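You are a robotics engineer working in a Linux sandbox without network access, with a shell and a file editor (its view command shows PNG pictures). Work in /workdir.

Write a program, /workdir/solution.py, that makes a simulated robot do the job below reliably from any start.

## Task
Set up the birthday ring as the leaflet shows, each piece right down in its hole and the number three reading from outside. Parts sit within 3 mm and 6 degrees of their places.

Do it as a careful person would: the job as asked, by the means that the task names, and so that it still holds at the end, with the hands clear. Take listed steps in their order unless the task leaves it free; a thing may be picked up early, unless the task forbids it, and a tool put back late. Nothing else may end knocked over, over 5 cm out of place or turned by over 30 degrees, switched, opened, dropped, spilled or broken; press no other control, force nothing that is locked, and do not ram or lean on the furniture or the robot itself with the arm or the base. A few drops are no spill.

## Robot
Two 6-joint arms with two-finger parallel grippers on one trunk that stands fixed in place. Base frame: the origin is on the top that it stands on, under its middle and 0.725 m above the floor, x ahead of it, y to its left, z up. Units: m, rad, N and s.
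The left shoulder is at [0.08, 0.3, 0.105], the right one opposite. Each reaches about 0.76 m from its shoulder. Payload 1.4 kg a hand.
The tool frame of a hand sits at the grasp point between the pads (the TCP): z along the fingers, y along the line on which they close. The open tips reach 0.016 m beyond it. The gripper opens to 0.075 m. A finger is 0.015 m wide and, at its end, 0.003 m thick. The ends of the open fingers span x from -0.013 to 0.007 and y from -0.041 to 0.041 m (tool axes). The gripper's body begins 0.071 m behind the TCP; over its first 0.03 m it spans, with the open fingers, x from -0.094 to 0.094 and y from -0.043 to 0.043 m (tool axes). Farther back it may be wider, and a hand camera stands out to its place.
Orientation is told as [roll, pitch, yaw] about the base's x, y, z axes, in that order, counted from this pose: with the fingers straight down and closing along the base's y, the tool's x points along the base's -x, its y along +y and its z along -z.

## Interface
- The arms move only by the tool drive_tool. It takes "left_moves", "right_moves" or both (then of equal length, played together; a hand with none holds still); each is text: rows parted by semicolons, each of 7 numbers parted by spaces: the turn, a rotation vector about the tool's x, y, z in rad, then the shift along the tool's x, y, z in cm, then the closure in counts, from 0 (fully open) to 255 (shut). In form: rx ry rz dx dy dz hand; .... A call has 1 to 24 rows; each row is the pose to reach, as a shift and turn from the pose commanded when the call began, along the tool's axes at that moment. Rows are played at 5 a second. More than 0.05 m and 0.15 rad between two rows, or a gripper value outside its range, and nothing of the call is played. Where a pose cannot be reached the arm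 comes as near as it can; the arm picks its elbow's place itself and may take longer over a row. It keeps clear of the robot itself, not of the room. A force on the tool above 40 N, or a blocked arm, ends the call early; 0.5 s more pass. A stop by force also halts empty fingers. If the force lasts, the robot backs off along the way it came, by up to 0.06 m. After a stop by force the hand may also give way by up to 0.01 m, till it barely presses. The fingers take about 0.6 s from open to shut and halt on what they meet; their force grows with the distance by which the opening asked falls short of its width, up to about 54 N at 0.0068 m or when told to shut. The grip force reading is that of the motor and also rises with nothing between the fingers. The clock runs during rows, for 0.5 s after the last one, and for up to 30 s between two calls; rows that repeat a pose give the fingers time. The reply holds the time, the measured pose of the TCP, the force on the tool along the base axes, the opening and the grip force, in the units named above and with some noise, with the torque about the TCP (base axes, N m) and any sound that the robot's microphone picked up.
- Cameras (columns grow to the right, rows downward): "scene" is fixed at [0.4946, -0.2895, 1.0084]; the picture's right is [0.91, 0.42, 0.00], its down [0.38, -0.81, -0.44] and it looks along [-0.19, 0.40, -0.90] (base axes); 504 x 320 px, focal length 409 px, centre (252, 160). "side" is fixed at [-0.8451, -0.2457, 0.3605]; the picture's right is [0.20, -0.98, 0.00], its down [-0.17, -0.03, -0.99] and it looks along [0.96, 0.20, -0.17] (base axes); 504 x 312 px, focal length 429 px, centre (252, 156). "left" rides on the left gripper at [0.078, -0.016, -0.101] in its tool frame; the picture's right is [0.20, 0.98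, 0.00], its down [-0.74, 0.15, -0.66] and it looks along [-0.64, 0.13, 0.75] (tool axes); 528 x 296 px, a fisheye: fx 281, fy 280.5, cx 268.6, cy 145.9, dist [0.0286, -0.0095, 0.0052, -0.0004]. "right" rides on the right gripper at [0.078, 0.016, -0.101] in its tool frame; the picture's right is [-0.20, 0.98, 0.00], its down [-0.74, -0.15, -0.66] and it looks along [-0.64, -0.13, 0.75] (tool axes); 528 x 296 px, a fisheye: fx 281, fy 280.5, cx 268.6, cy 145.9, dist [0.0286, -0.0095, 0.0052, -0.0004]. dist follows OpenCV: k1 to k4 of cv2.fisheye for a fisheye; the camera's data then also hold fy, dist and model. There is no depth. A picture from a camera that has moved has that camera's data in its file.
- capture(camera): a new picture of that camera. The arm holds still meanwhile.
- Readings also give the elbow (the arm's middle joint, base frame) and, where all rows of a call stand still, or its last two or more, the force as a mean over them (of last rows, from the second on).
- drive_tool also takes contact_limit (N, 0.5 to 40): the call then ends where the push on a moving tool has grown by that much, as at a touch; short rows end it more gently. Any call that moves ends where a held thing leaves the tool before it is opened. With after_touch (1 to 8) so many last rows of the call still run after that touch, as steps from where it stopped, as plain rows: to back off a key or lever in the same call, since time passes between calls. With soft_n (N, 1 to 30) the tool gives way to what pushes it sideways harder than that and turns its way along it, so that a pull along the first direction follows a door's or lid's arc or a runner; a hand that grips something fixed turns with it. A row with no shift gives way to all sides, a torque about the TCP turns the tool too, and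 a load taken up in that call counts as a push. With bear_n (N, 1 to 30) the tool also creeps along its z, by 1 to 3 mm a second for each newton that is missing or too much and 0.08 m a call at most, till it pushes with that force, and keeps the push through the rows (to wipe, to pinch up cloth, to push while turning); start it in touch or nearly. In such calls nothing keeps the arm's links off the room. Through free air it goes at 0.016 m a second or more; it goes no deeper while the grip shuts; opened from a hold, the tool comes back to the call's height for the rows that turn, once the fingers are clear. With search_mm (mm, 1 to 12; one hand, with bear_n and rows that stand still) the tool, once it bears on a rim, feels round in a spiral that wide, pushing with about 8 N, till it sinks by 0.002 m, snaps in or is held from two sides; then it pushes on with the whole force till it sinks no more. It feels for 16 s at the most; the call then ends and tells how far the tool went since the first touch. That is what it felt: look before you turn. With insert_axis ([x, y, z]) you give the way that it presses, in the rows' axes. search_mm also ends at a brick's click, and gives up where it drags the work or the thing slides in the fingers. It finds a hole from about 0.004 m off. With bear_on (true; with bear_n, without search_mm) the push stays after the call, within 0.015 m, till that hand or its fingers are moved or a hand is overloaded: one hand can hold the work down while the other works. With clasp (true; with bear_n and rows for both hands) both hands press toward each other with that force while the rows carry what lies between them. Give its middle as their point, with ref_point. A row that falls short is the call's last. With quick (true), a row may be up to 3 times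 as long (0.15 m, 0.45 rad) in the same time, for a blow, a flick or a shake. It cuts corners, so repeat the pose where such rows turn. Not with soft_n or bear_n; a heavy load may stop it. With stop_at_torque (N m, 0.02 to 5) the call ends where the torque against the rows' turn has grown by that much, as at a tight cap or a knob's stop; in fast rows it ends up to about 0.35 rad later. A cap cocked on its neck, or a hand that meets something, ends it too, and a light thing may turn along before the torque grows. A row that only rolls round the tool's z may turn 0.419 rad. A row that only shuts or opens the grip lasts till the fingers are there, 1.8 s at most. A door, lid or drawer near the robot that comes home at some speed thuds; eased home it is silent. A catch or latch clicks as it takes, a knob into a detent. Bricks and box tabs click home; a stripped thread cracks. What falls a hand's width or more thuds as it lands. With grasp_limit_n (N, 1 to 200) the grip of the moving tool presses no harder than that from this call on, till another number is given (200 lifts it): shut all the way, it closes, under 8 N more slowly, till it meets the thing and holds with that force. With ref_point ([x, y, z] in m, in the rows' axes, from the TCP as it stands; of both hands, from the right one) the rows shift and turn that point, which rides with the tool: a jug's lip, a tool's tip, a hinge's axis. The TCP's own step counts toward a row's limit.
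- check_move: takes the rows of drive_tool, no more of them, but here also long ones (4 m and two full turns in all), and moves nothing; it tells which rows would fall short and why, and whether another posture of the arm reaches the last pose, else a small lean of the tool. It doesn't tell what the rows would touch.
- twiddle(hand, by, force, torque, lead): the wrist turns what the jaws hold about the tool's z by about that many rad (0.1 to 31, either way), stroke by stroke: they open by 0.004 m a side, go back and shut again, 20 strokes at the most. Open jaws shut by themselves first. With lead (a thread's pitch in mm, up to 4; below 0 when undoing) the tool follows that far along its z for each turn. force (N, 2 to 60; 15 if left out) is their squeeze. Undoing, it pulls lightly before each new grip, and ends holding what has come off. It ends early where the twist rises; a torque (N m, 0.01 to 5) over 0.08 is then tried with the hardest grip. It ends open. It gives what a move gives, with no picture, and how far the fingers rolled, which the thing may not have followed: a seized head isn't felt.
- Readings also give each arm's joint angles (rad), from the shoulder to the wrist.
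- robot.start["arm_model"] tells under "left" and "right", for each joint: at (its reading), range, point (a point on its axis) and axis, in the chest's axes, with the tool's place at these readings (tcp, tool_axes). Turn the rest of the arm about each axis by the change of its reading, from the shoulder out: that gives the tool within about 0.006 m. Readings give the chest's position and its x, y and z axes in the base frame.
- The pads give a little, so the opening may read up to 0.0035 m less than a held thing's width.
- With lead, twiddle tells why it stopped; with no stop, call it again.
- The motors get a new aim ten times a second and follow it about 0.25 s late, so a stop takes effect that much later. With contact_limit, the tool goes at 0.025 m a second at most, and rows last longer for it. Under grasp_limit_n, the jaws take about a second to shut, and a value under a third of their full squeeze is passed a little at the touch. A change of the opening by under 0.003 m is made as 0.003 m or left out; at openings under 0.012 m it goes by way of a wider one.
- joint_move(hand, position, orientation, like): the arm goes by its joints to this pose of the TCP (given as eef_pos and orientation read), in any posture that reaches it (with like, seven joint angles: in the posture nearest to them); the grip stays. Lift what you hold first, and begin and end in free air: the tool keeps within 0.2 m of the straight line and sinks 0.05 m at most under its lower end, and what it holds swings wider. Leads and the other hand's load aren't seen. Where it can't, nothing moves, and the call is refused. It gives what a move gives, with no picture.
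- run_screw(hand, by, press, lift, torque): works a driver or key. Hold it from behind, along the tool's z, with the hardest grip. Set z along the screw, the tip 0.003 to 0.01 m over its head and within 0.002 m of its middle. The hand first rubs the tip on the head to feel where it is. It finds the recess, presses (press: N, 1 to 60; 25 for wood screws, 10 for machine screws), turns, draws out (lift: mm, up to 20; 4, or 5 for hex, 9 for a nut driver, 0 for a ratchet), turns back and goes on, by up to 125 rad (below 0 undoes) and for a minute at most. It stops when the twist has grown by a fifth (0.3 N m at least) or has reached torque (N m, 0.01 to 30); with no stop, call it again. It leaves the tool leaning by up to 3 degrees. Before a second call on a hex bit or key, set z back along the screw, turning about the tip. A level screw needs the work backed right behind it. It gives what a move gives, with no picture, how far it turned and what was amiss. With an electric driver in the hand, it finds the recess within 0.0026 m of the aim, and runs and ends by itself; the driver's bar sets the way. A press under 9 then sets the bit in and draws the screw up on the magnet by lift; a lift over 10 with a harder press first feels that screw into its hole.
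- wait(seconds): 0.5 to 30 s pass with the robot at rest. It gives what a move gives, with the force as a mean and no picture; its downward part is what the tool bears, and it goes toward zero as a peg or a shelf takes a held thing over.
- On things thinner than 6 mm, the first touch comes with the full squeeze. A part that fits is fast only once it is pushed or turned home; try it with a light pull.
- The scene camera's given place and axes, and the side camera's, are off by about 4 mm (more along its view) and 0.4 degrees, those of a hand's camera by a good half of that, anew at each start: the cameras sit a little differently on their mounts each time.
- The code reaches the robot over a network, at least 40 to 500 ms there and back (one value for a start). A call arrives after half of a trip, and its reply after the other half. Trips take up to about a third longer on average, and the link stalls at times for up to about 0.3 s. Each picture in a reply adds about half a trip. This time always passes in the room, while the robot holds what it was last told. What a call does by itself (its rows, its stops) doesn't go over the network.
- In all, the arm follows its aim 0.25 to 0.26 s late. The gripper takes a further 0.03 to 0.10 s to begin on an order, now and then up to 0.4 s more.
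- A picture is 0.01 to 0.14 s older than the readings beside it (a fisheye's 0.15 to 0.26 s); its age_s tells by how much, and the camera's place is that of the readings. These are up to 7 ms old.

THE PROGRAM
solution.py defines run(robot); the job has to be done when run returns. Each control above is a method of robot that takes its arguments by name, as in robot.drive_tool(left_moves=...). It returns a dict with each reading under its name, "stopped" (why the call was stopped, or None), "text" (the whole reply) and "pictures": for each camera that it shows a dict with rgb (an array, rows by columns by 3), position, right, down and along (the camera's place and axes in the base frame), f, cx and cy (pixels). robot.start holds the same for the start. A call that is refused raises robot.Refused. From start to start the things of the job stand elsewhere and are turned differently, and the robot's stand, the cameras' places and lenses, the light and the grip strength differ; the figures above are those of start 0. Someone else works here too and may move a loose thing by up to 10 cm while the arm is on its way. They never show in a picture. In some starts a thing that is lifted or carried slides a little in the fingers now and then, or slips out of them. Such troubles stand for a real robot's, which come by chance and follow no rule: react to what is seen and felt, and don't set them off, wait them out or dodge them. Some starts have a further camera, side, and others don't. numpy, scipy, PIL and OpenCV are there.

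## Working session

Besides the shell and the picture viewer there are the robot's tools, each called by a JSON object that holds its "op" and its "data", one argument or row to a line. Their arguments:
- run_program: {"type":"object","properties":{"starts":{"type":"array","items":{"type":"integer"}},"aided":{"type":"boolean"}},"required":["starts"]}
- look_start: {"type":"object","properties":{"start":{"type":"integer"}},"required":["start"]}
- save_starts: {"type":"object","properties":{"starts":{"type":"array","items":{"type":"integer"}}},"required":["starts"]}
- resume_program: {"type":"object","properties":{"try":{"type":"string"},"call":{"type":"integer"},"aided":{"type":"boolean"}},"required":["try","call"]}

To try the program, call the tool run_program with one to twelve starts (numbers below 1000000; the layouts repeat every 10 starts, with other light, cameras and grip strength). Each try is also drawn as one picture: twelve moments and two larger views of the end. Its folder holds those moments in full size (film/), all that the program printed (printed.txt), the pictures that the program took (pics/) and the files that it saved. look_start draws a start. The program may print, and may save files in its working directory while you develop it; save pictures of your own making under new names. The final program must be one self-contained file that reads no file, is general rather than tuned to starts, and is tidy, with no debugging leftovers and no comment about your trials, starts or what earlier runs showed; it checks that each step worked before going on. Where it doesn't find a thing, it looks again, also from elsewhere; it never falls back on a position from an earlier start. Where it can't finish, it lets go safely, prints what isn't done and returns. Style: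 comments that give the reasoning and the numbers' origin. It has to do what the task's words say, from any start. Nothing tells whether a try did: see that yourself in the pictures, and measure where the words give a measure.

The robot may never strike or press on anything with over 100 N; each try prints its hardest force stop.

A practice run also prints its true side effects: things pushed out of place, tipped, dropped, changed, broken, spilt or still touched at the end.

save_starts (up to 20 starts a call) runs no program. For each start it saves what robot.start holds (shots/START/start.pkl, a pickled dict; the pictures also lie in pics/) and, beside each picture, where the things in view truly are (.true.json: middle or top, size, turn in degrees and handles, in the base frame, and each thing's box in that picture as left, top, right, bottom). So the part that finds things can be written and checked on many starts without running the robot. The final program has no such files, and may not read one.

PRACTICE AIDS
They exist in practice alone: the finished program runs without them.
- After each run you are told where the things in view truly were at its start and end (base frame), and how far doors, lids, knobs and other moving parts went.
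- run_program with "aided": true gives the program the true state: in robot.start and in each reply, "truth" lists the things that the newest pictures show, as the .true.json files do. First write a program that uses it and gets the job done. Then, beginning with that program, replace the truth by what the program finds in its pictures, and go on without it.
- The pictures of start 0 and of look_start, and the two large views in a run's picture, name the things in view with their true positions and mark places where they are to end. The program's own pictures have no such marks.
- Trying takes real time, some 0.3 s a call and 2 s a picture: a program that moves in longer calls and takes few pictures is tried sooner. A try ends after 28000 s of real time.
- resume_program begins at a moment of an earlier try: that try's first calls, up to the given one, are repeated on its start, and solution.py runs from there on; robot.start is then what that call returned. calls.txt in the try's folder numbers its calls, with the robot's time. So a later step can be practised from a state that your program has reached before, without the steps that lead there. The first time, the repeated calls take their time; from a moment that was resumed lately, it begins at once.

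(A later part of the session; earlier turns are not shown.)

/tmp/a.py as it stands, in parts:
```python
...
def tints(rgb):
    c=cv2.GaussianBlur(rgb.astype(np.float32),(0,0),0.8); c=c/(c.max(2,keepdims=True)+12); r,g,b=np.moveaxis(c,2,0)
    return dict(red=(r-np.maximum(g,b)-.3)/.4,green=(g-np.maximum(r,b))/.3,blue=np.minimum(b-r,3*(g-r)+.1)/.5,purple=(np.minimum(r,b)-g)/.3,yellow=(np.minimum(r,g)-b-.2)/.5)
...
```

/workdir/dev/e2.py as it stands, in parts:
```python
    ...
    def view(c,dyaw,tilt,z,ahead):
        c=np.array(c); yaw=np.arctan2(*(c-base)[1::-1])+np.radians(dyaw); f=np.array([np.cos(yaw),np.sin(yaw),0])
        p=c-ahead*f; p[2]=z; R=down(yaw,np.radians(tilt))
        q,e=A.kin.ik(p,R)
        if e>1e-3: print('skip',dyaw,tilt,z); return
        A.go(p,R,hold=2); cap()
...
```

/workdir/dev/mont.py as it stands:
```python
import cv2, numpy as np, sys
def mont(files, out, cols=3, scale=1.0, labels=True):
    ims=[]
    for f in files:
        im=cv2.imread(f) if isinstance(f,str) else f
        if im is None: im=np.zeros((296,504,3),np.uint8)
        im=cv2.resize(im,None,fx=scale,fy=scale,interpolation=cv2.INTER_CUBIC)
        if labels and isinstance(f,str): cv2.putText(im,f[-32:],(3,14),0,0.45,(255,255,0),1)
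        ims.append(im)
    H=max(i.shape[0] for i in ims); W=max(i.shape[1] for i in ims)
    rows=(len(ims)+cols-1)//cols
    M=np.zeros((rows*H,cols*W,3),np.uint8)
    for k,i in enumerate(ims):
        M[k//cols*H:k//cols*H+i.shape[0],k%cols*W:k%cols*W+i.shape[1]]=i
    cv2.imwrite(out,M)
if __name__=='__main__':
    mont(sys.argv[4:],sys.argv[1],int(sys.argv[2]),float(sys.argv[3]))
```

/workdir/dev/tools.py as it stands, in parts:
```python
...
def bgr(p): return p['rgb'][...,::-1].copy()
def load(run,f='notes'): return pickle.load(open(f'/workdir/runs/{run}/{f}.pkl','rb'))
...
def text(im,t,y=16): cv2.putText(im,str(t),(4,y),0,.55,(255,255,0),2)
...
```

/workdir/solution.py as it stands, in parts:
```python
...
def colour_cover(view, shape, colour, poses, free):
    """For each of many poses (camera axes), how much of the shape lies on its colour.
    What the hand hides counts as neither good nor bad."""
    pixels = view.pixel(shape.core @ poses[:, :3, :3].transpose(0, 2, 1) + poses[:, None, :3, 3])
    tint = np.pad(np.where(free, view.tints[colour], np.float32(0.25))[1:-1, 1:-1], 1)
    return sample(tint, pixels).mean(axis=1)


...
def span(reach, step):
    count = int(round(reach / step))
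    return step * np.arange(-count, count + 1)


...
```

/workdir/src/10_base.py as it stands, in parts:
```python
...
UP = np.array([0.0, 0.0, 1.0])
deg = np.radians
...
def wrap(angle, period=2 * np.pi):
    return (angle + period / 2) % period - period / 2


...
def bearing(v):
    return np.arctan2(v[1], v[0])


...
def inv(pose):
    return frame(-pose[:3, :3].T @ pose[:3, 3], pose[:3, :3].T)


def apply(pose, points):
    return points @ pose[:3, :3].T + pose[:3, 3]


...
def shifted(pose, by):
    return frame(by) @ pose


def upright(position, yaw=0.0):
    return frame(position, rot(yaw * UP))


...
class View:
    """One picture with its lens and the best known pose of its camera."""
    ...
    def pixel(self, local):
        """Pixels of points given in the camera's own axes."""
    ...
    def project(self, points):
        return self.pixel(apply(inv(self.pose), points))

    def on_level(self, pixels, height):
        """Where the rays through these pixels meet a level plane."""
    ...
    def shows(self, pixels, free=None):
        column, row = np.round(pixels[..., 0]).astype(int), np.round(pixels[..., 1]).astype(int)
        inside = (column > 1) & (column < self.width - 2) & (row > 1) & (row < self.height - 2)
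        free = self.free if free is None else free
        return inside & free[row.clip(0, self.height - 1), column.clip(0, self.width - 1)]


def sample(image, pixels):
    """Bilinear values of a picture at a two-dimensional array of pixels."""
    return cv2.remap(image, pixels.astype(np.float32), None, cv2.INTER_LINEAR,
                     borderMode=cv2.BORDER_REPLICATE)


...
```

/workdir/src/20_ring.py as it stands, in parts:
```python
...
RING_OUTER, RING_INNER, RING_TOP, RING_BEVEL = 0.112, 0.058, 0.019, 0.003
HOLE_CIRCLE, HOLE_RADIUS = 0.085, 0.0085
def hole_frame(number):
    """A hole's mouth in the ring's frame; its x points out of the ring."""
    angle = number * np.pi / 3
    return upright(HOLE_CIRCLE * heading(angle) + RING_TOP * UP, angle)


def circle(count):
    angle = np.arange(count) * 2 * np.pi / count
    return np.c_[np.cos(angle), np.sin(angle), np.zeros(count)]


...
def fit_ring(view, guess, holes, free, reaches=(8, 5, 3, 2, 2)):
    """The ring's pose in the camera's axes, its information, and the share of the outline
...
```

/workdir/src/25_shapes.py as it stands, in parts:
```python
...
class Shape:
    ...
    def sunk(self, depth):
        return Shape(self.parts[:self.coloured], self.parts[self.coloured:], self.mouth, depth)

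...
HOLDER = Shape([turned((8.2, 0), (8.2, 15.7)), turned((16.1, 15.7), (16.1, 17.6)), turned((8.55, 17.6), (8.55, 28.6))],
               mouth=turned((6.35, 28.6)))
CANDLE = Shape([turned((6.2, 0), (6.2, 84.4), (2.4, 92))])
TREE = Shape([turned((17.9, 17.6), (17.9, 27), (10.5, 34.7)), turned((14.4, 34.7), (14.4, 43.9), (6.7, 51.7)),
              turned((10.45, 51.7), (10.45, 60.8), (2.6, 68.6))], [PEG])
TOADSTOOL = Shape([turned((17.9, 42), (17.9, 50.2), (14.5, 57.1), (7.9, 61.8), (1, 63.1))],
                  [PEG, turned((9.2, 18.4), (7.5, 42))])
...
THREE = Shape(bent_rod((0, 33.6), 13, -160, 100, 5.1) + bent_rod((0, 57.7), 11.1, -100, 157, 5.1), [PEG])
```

View /workdir/v/a.png

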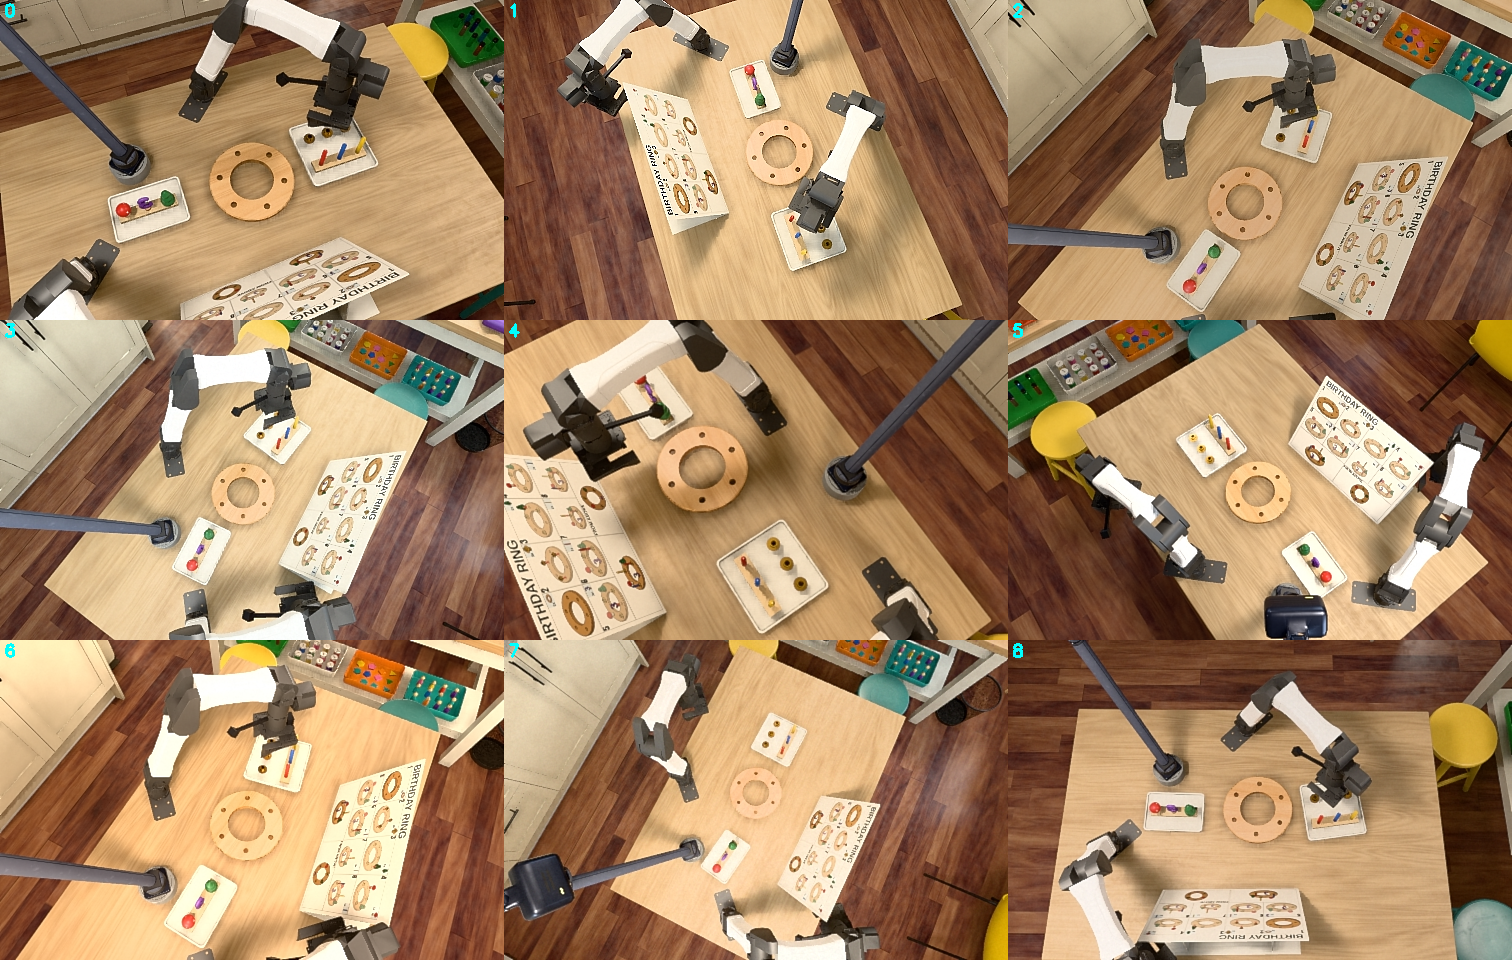

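View /workdir/v/b.png

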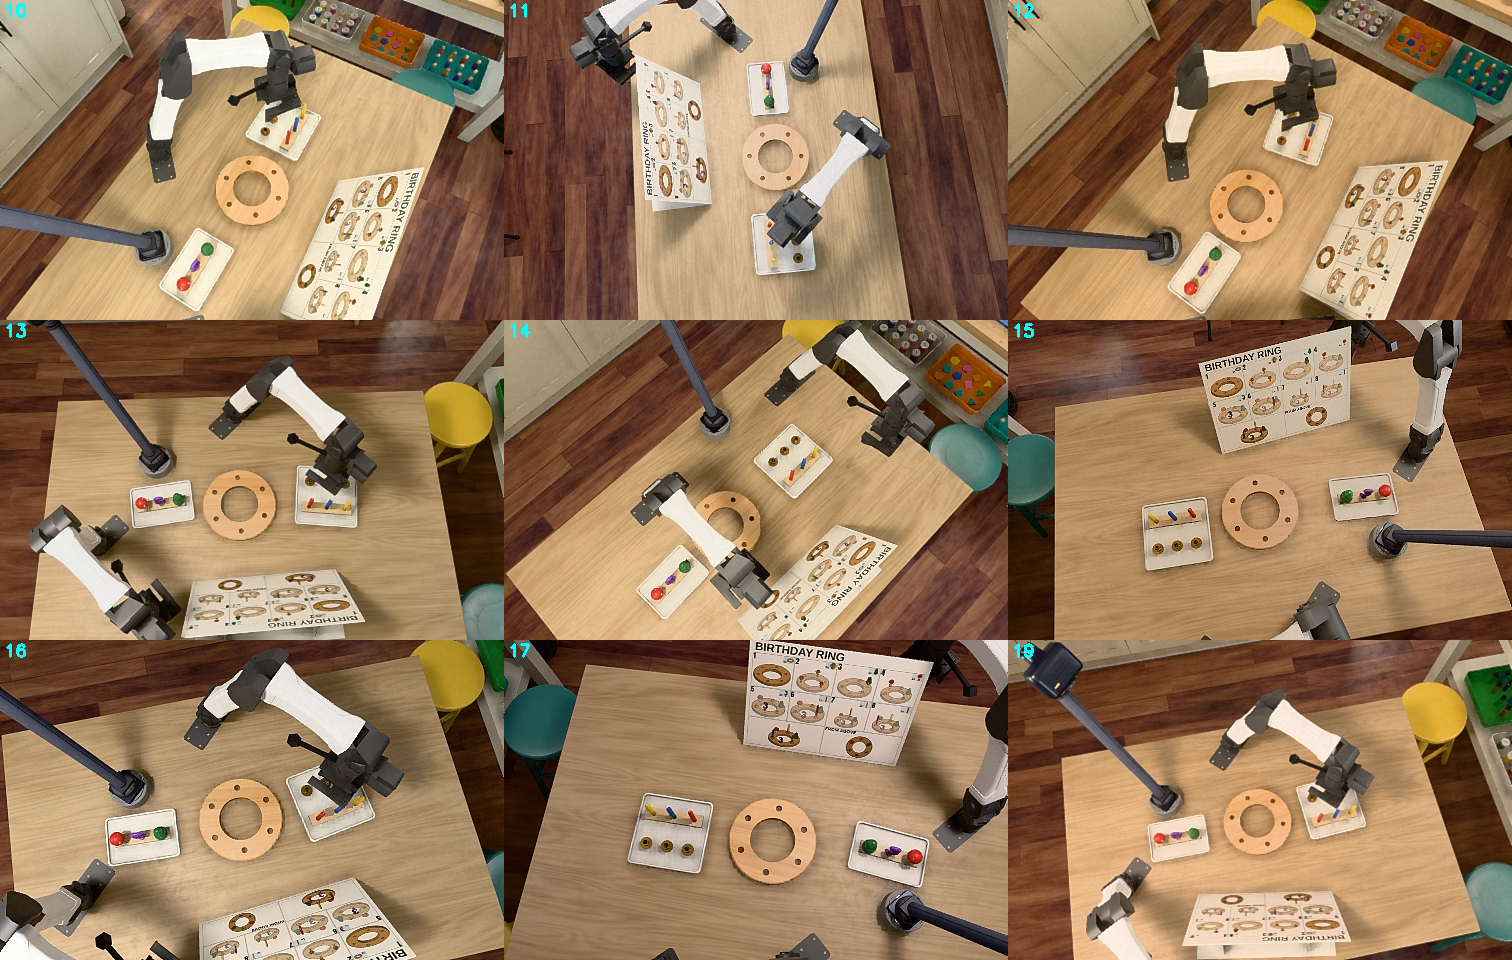

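```bash
cd /workdir && cat > src/28_find.py <<'E'


# ---------------------------------------------------------------- finding things in a picture

def ring_centres(view, around, reach, count=3):
    """Places near a point where the picture shows two circles of the ring's radii, best first."""
    step = 0.002
    x, y = np.meshgrid(*[span(reach + RING_OUTER, step)] * 2)
    places = np.dstack([x + around[0], y + around[1], np.full_like(x, RING_TOP)])
    pixels = view.project(places)
    level = cv2.GaussianBlur(np.log(sample(view.light, pixels) + 0.02), (0, 0), 0.7)
    # A squared slope keeps an edge's direction but not its sign: the ring is brighter than the
    # table here and darker there. Straight grain cancels out round a circle.
    edge = ((cv2.Sobel(level, -1, 1, 0) + 1j * cv2.Sobel(level, -1, 0, 1)) ** 2).sum(axis=2)
    edge *= view.shows(pixels) / (np.abs(edge) + 1.0)
    x, y = np.meshgrid(*[span(RING_OUTER + 3 * step, step)] * 2)
    score = 1.0
    for radius in (RING_INNER, RING_OUTER - RING_BEVEL / 2):
        band = np.exp(-0.5 * ((np.hypot(x, y) - radius) / step) ** 2)
        kernel = band * np.exp(2j * np.arctan2(y, x)) / band.sum()
        score = score * (cv2.filter2D(edge.real, -1, kernel.real, borderType=cv2.BORDER_CONSTANT)
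                         + cv2.filter2D(edge.imag, -1, kernel.imag, borderType=cv2.BORDER_CONSTANT)).clip(0)
    peaks = np.argwhere((score == cv2.dilate(score, np.ones((15, 15)))) & (score > 0.004))
    peaks = peaks[np.argsort(-score[tuple(peaks.T)])[:count]]
    return [places[row, column] * [1, 1, 0] for row, column in peaks]


def ring_turn(view, ring, empty, seated):
    """The ring turned about its middle, by under half a hole's spacing, till the empty holes lie
    on dark spots and the seated pieces on their colours; and how well they do, from 0 to 1."""
    turns = np.array([upright([0, 0, 0], angle) for angle in span(np.pi / 6, deg(1))])
    poses = inv(view.pose) @ ring @ turns
    scores = [colour_cover(view, kind.seated, kind.colour, poses @ seat, view.free) for kind, seat in seated]
    spots = np.vstack([0.5 * HOLE_RADIUS * circle(12), 1.6 * HOLE_RADIUS * circle(12)])
    for number in empty:
        pixels = view.pixel(apply(hole_frame(number), spots) @ poses[:, :3, :3].transpose(0, 2, 1)
                            + poses[:, None, :3, 3])
        light = sample(view.light, pixels).mean(axis=2)
        darker = 1 - light[:, :12].mean(axis=1) / (np.median(light[:, 12:], axis=1) + 0.02)
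        scores.append(np.where(view.shows(pixels[:, :12]).all(axis=1), (darker / 0.7).clip(0, 1), 0.25))
    score = np.mean(scores, axis=0)
    return ring @ turns[np.argmax(score)], score.max()


def match(view, shape, colour, pose):
    """How well a shape at this pose (camera axes) and a patch of its colour cover each other,
    from 0 to 1. Colour just outside the outline counts against it, as in a bigger thing."""
    mask = shape.mask(view, pose, coloured_only=True)
    area = mask.sum()
    if (mask & view.free).sum() < max(12, 0.4 * area):
        return 0.0
    left, top, width, height = cv2.boundingRect(mask.astype(np.uint8))
    margin = 2 + 0.4 * np.sqrt(area)
    window = np.s_[max(0, int(top - margin)):int(top + height + margin) + 1,
                   max(0, int(left - margin)):int(left + width + margin) + 1]
    inside, free = mask[window], view.free[window]
    near = cv2.distanceTransform((~inside).astype(np.uint8), cv2.DIST_L2, 3) < margin
    tint = (2 * view.tints[colour][window] - 0.3).clip(0, 1) * free
    return tint[inside].sum() / ((inside & free).sum() + tint[near & ~inside].sum())


def patches(view, colour):
    """Middles and sizes (pixels) of the patches of a colour. Gaps from highlights are closed."""
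    mask = ((view.tints[colour] > 0.4) & view.free).astype(np.uint8)
    mask = cv2.morphologyEx(mask, cv2.MORPH_CLOSE, np.ones((3, 3), np.uint8))
    _, _, stats, middles = cv2.connectedComponentsWithStats(mask)
    return [(middle, area) for middle, area in zip(middles[1:], stats[1:, cv2.CC_STAT_AREA]) if area >= 10]


def laid_over(view, shape, pose, middle):
    """A pose moved over the table till the shape's colour is centred on this pixel; and the
    number of pixels that it covers there."""
    centre = apply(pose, shape.core).mean(axis=0)
    pose = shifted(pose, view.on_level(middle, centre[2]) - centre)
    rows, columns = np.nonzero(shape.mask(view, inv(view.pose) @ pose, coloured_only=True) & view.free)
    if len(rows):
        spots = view.on_level([middle, [columns.mean(), rows.mean()]], centre[2])
        pose = shifted(pose, spots[0] - spots[1])
    return pose, len(rows)


def sightings(view, kind, rests, wanted):
    """(match, pose) for each patch that could be a piece of this kind in one of these resting
    poses, at a place for which wanted(place) holds. The best comes first."""
    found, to_camera = [], inv(view.pose)
    for middle, area in patches(view, kind.colour):
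        place = view.on_level(middle, 0.03)
        size = (view.focal[0] / np.linalg.norm(place - view.pose[:3, 3])) ** 2 * kind.patch
        if not wanted(place) or not 0.15 * size < area < 4 * size:
            continue
        tried = []
        for shape, rest in rests:
            pose = laid_over(view, shape, rest, middle)[0]
            tried.append((match(view, shape, kind.colour, to_camera @ pose), pose))
        found.append(max(tried, key=lambda entry: entry[0]))
    return sorted(found, key=lambda entry: -entry[0])
E
cat > src/26_kinds.py <<'E'


TRAY_FLOOR = 0.005          # the pieces' feet stand this high in the trays
HOLE_DEPTH, CUP_DEPTH = 0.014, 0.018


class Kind:
    """A sort of piece and how it is taken: tip is the fingertips' height above its foot, width
    what the grip then reads, opening that of the approach, and racked how deep its rack hides it."""

    def __init__(self, name, shape, colour, tip, width, opening, racked=0.0135):
        self.name, self.shape, self.colour = name, shape, colour
        self.tip, self.width, self.opening = tip, width, opening
        self.is_candle, self.is_round = shape is CANDLE, shape is not THREE
        self.depth = CUP_DEPTH if self.is_candle else HOLE_DEPTH
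        self.waiting, self.seated = shape.sunk(racked), shape.sunk(self.depth + 0.0015)
        self.patch = 0.0008          # rough size of its colour as seen from above at a slant (m^2)


HOLDERS = Kind("candle holder", HOLDER, "yellow", 0.0215, 0.0152, 0.045, racked=-1)
FIR = Kind("fir tree", TREE, "green", 0.033, 0.0274, 0.055)
MUSHROOM = Kind("toadstool", TOADSTOOL, "red", 0.038, 0.034, 0.055)
NUMBER = Kind("number three", THREE, "purple", 0.036, 0.0096, 0.04)
RED, YELLOW, BLUE = (Kind(colour + " candle", CANDLE, colour, 0.028, 0.011, 0.04, racked=0.015)
                     for colour in ("red", "yellow", "blue"))

# The leaflet's steps in their order, each with its hole. Hole 0 is the front one.
STEPS = [(HOLDERS, 1), (HOLDERS, 3), (HOLDERS, 5), (FIR, 2), (MUSHROOM, 4), (NUMBER, 0),
         (RED, 1), (YELLOW, 3), (BLUE, 5)]
E
cat > dev/f1.py <<'E'
exec(open('dev/tools.py').read())
import json,time
ss=[0,1,2,3,4,5,6,7,8,10,11,12,13,14,15,16,17,19]
NAMES={HOLDERS:'candle holder',FIR:'fir',MUSHROOM:'toad',NUMBER:'three',RED:'red b',YELLOW:'yellow b',BLUE:'blue b'}
for s in ss:
    st=pickle.load(open(f'shots/{s}/start.pkl','rb')); T=json.load(open(f'shots/{s}/pics/000_scene.true.json'))['things']
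    v=View(st['pictures']['scene']); t0=time.time(); r=[t for t in T if t['name']=='birthday ring'][0]; c=np.r_[r['centre'][:2],0]
    out=[]
    for p in ring_centres(v,[.3,0],.55):
        g,sc=ring_turn(v,upright(p),range(6),[]); L,info,share=fit_ring(v,inv(v.pose)@g,range(6),v.free,(3,2,2))
        out.append('%s yaw %.0f holes %.2f share %.2f'%(((p-c)[:2]*1e3).round(),np.degrees(wrap(bearing(g[:,0])-deg(r['yaw']-90),np.pi/3)),sc,share))
    print(s,'%.1fs'%(time.time()-t0),' | '.join(out))
    for k,n in NAMES.items():
        tr=[np.array(t['centre'][:2]) for t in T if n in t['name']]
        rests=[(k.waiting,upright(TRAY_FLOOR*UP,a)) for a in ([0] if k.is_round else deg(np.arange(0,360,30)))]
        F=sightings(v,k,rests,lambda p:np.linalg.norm(p-c)<.5)
        print('     %-14s'%k.name,len(tr),' '.join('%.2f%s'%(m,'*' if tr and min(np.linalg.norm(P[:2,3]-q) for q in tr)<.022 else '') for m,P in F[:6]))
E
python3 dev/f1.py
```

```text
0 0.2s [ 3. -3.] yaw 0 holes 1.00 share 1.00 | [141. 181.] yaw 0 holes 0.35 share 0.32 | [-313.  133.] yaw 12 holes 0.53 share 0.27
     candle holder  3 0.39* 0.36 0.34* 0.14
     fir tree       1 0.79*
     toadstool      1 0.79* 0.33 0.26 0.24 0.18
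     number three   1 0.80* 0.13
     red candle     1 0.57* 0.40 0.19 0.12 0.10
     yellow candle  1 0.65* 0.23 0.22 0.08
     blue candle    1 0.54*
1 0.2s [-12.   9.] yaw 0 holes 0.95 share 0.97 | [30. 45.] yaw 11 holes 0.16 share 0.28 | [-20.  61.] yaw 23 holes 0.16 share 0.28
     candle holder  3 0.59* 0.16 0.14*
     fir tree       1 0.74*
     toadstool      1 0.68* 0.13
     number three   1 0.71*
     red candle     1 0.43 0.38*
     yellow candle  1 0.56 0.38* 0.32
     blue candle    1 0.38*
2 0.2s [-3. -1.] yaw 0 holes 0.99 share 0.96 | [693. 439.] yaw -13 holes 0.30 share 0.35 | [359. 471.] yaw -11 holes 0.45 share 0.31
     candle holder  3 0.38* 0.18*
     fir tree       1 0.78*
     toadstool      1 0.74* 0.30
     number three   1 0.74*
     red candle     1 0.52* 0.46
     yellow candle  1 0.34 0.16
     blue candle    1 0.35*
3 0.2s [-5.  3.] yaw 0 holes 0.94 share 0.96 | [321. 483.] yaw -16 holes 0.36 share 0.30 | [317. 437.] yaw 28 holes 0.28 share 0.27
     candle holder  3 0.25 0.20*
     fir tree       1 0.78*
     toadstool      1 0.65* 0.20
     number three   1 0.72*
     red candle     1 0.55 0.32*
     yellow candle  1 0.31* 0.16
     blue candle    1 0.42* 0.21 0.19 0.16
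4 0.2s [ 4. -4.] yaw -1 holes 1.00 share 0.98 | [ 4. 52.] yaw 27 holes 0.23 share 0.20 | [-14. 292.] yaw -6 holes 0.26 share 0.24
     candle holder  3 0.57* 0.54* 0.53* 0.18 0.15
     fir tree       1 0.42*
     toadstool      1 0.28 0.26* 0.26 0.15 0.13
     number three   1 0.66*
     red candle     1 0.46* 0.20 0.20 0.18 0.13
     yellow candle  1 0.57 0.55 0.54* 0.53 0.19
     blue candle    1 
5 0.2s [3. 2.] yaw 0 holes 0.99 share 0.99 | [-51.  16.] yaw 2 holes 0.16 share 0.30 | [-11.  56.] yaw 3 holes 0.16 share 0.30
     candle holder  3 0.31* 0.31 0.30* 0.19*
     fir tree       1 0.73*
     toadstool      1 0.70* 0.32 0.27 0.21 0.18
     number three   1 0.72* 0.19 0.18 0.17
     red candle     1 0.53 0.41* 0.24 0.18 0.15
     yellow candle  1 0.45* 0.28 0.26 0.17
     blue candle    1 0.37*
6 0.2s [-1. 10.] yaw 0 holes 0.86 share 0.98 | [  93. -430.] yaw 22 holes 0.46 share 0.41 | [631. 398.] yaw -12 holes 0.29 share 0.29
     candle holder  3 0.27*
     fir tree       1 0.71*
     toadstool      1 0.63* 0.29 0.25 0.22 0.19
     number three   1 0.61*
     red candle     1 0.50 0.43* 0.21 0.18 0.18
     yellow candle  1 0.20
     blue candle    1 0.31*
7 0.2s [10. -2.] yaw 0 holes 0.72 share 0.94 | [  88. -694.] yaw -4 holes 0.61 share 0.36 | [ 242. -604.] yaw -7 holes 0.44 share 0.30
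     candle holder  3 0.23*
     fir tree       1 0.59*
     toadstool      1 0.50*
     number three   1 0.47*
     red candle     1 0.60
     yellow candle  1 0.29
     blue candle    1 
8 0.2s [0. 8.] yaw 0 holes 0.98 share 0.97 | [-26. 362.] yaw 11 holes 0.28 share 0.25 | [52. 28.] yaw 22 holes 0.24 share 0.26
     candle holder  3 0.35* 0.29 0.24*
     fir tree       1 0.70*
     toadstool      1 0.69* 0.29 0.23 0.20 0.19
     number three   1 0.76*
     red candle     1 0.46 0.42* 0.18 0.18 0.16
     yellow candle  1 0.43* 0.39 0.32
     blue candle    1 0.35*
10 0.2s [ 3. -1.] yaw 1 holes 1.00 share 1.00 | [161. 199.] yaw 24 holes 0.29 share 0.30 | [135. 149.] yaw 6 holes 0.29 share 0.21
     candle holder  3 0.37* 0.34 0.17*
     fir tree       1 0.77*
     toadstool      1 0.74* 0.31
     number three   1 0.73*
     red candle     1 0.49 0.49*
     yellow candle  1 0.56* 0.28 0.16
     blue candle    1 0.44* 0.24
11 0.2s [ 4. -1.] yaw 0 holes 0.94 share 0.96 | [152. 157.] yaw 3 holes 0.30 share 0.25 | [ 280. -185.] yaw 11 holes 0.31 share 0.33
     candle holder  3 0.34*
     fir tree       1 0.79*
     toadstool      1 0.62* 0.21 0.16 0.13 0.09
     number three   1 0.72*
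     red candle     1 0.49 0.18 0.13 0.09 0.08
     yellow candle  1 0.66
     blue candle    1 0.39* 0.20
12 0.2s [ 1. -9.] yaw 0 holes 0.99 share 0.99 | [353. 457.] yaw 7 holes 0.52 share 0.27 | [333. 401.] yaw -28 holes 0.39 share 0.27
     candle holder  3 0.36 0.36* 0.26*
     fir tree       1 0.68*
     toadstool      1 0.77* 0.30 0.15 0.15 0.14
     number three   1 0.67*
     red candle     1 0.52* 0.46 0.13 0.13 0.12
     yellow candle  1 0.33 0.25 0.23
     blue candle    1 0.26*
13 0.2s [-1.  1.] yaw 1 holes 1.00 share 0.99 | [ 13. 401.] yaw 14 holes 0.33 share 0.24 | [-97. 249.] yaw 9 holes 0.31 share 0.28
     candle holder  3 0.39 0.28 0.26* 0.24 0.18 0.16*
     fir tree       1 0.75*
     toadstool      1 0.70* 0.21
     number three   1 0.78*
     red candle     1 0.46* 0.41
     yellow candle  1 0.52* 0.27 0.26 0.22 0.21 0.20
     blue candle    1 0.40*
14 0.2s [ 2. 10.] yaw 0 holes 0.67 share 0.64 | [-34. 764.] yaw 7 holes 0.36 share 0.22 | [ 20. 762.] yaw -15 holes 0.46 share 0.24
     candle holder  3 0.38* 0.35 0.35* 0.34*
     fir tree       1 0.75*
     toadstool      1 0.74* 0.31 0.26 0.24 0.24 0.23
     number three   1 0.70* 0.13
     red candle     1 0.49 0.46* 0.20 0.20 0.19 0.19
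     yellow candle  1 0.48* 0.34 0.32 0.31
     blue candle    1 0.43*
15 0.2s [5. 4.] yaw -1 holes 1.00 share 0.97 | [19. 58.] yaw 10 holes 0.19 share 0.25 | [-9. 56.] yaw -2 holes 0.23 share 0.26
     candle holder  3 0.54* 0.53* 0.50* 0.37 0.13
     fir tree       1 0.77*
     toadstool      1 0.75* 0.25
     number three   1 0.72* 0.27 0.18
     red candle     1 0.57* 0.46
     yellow candle  1 0.55* 0.46 0.43 0.42 0.12
     blue candle    1 0.41*
16 0.2s [-1.  4.] yaw 0 holes 1.00 share 0.99 | [51. 20.] yaw 23 holes 0.30 share 0.27 | [21. 52.] yaw -24 holes 0.23 share 0.24
     candle holder  3 0.51* 0.43 0.16*
     fir tree       1 0.82*
     toadstool      1 0.82* 0.23 0.17 0.12 0.12
     number three   1 0.84*
     red candle     1 0.59* 0.48 0.13 0.12 0.12
     yellow candle  1 0.66* 0.46 0.15
     blue candle    1 0.40* 0.25 0.15
17 0.2s [-6. -8.] yaw -1 holes 1.00 share 0.99 | [24. 44.] yaw -20 holes 0.27 share 0.24 | [ 292. -222.] yaw -6 holes 0.32 share 0.29
     candle holder  3 0.47* 0.45* 0.41* 0.40
     fir tree       1 0.80*
     toadstool      1 0.86* 0.27 0.17 0.10
     number three   1 0.76* 0.16
     red candle     1 0.59* 0.44 0.20 0.17
     yellow candle  1 0.58* 0.38 0.34 0.27
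     blue candle    1 0.48*
19 0.2s [3. 8.] yaw 0 holes 1.00 share 1.00 | [37. 52.] yaw 24 holes 0.19 share 0.25 | [ 27. 378.] yaw -9 holes 0.20 share 0.20
     candle holder  3 0.29* 0.25
     fir tree       1 0.60*
     toadstool      1 0.68* 0.22 0.22 0.20 0.20 0.19
     number three   1 0.66*
     red candle     1 0.46* 0.45 0.20 0.18 0.17 0.17
     yellow candle  1 0.37* 0.30
     blue candle    1 0.35*
```

```bash
cd /workdir && cat > /tmp/m.py <<'E'
exec(open('dev/tools.py').read())
ss=[0,1,2,3,6,8,10,11,12,13,16,19]
ims=[]
for s in ss:
    st=pickle.load(open(f'shots/{s}/start.pkl','rb')); im=bgr(st['pictures']['left']); text(im,s); ims.append(im)
mont(ims,'v/a.png',3)
ims=[]
for s in ss:
    st=pickle.load(open(f'shots/{s}/start.pkl','rb')); v=View(st['pictures']['left']); t=v.tints
    im=np.dstack([t['blue'],t['yellow'],t['red']])*255; ims.append(im.astype(np.uint8))
mont(ims,'v/b.png',3)
E
python3 /tmp/m.py
```

```text
(no output)
```

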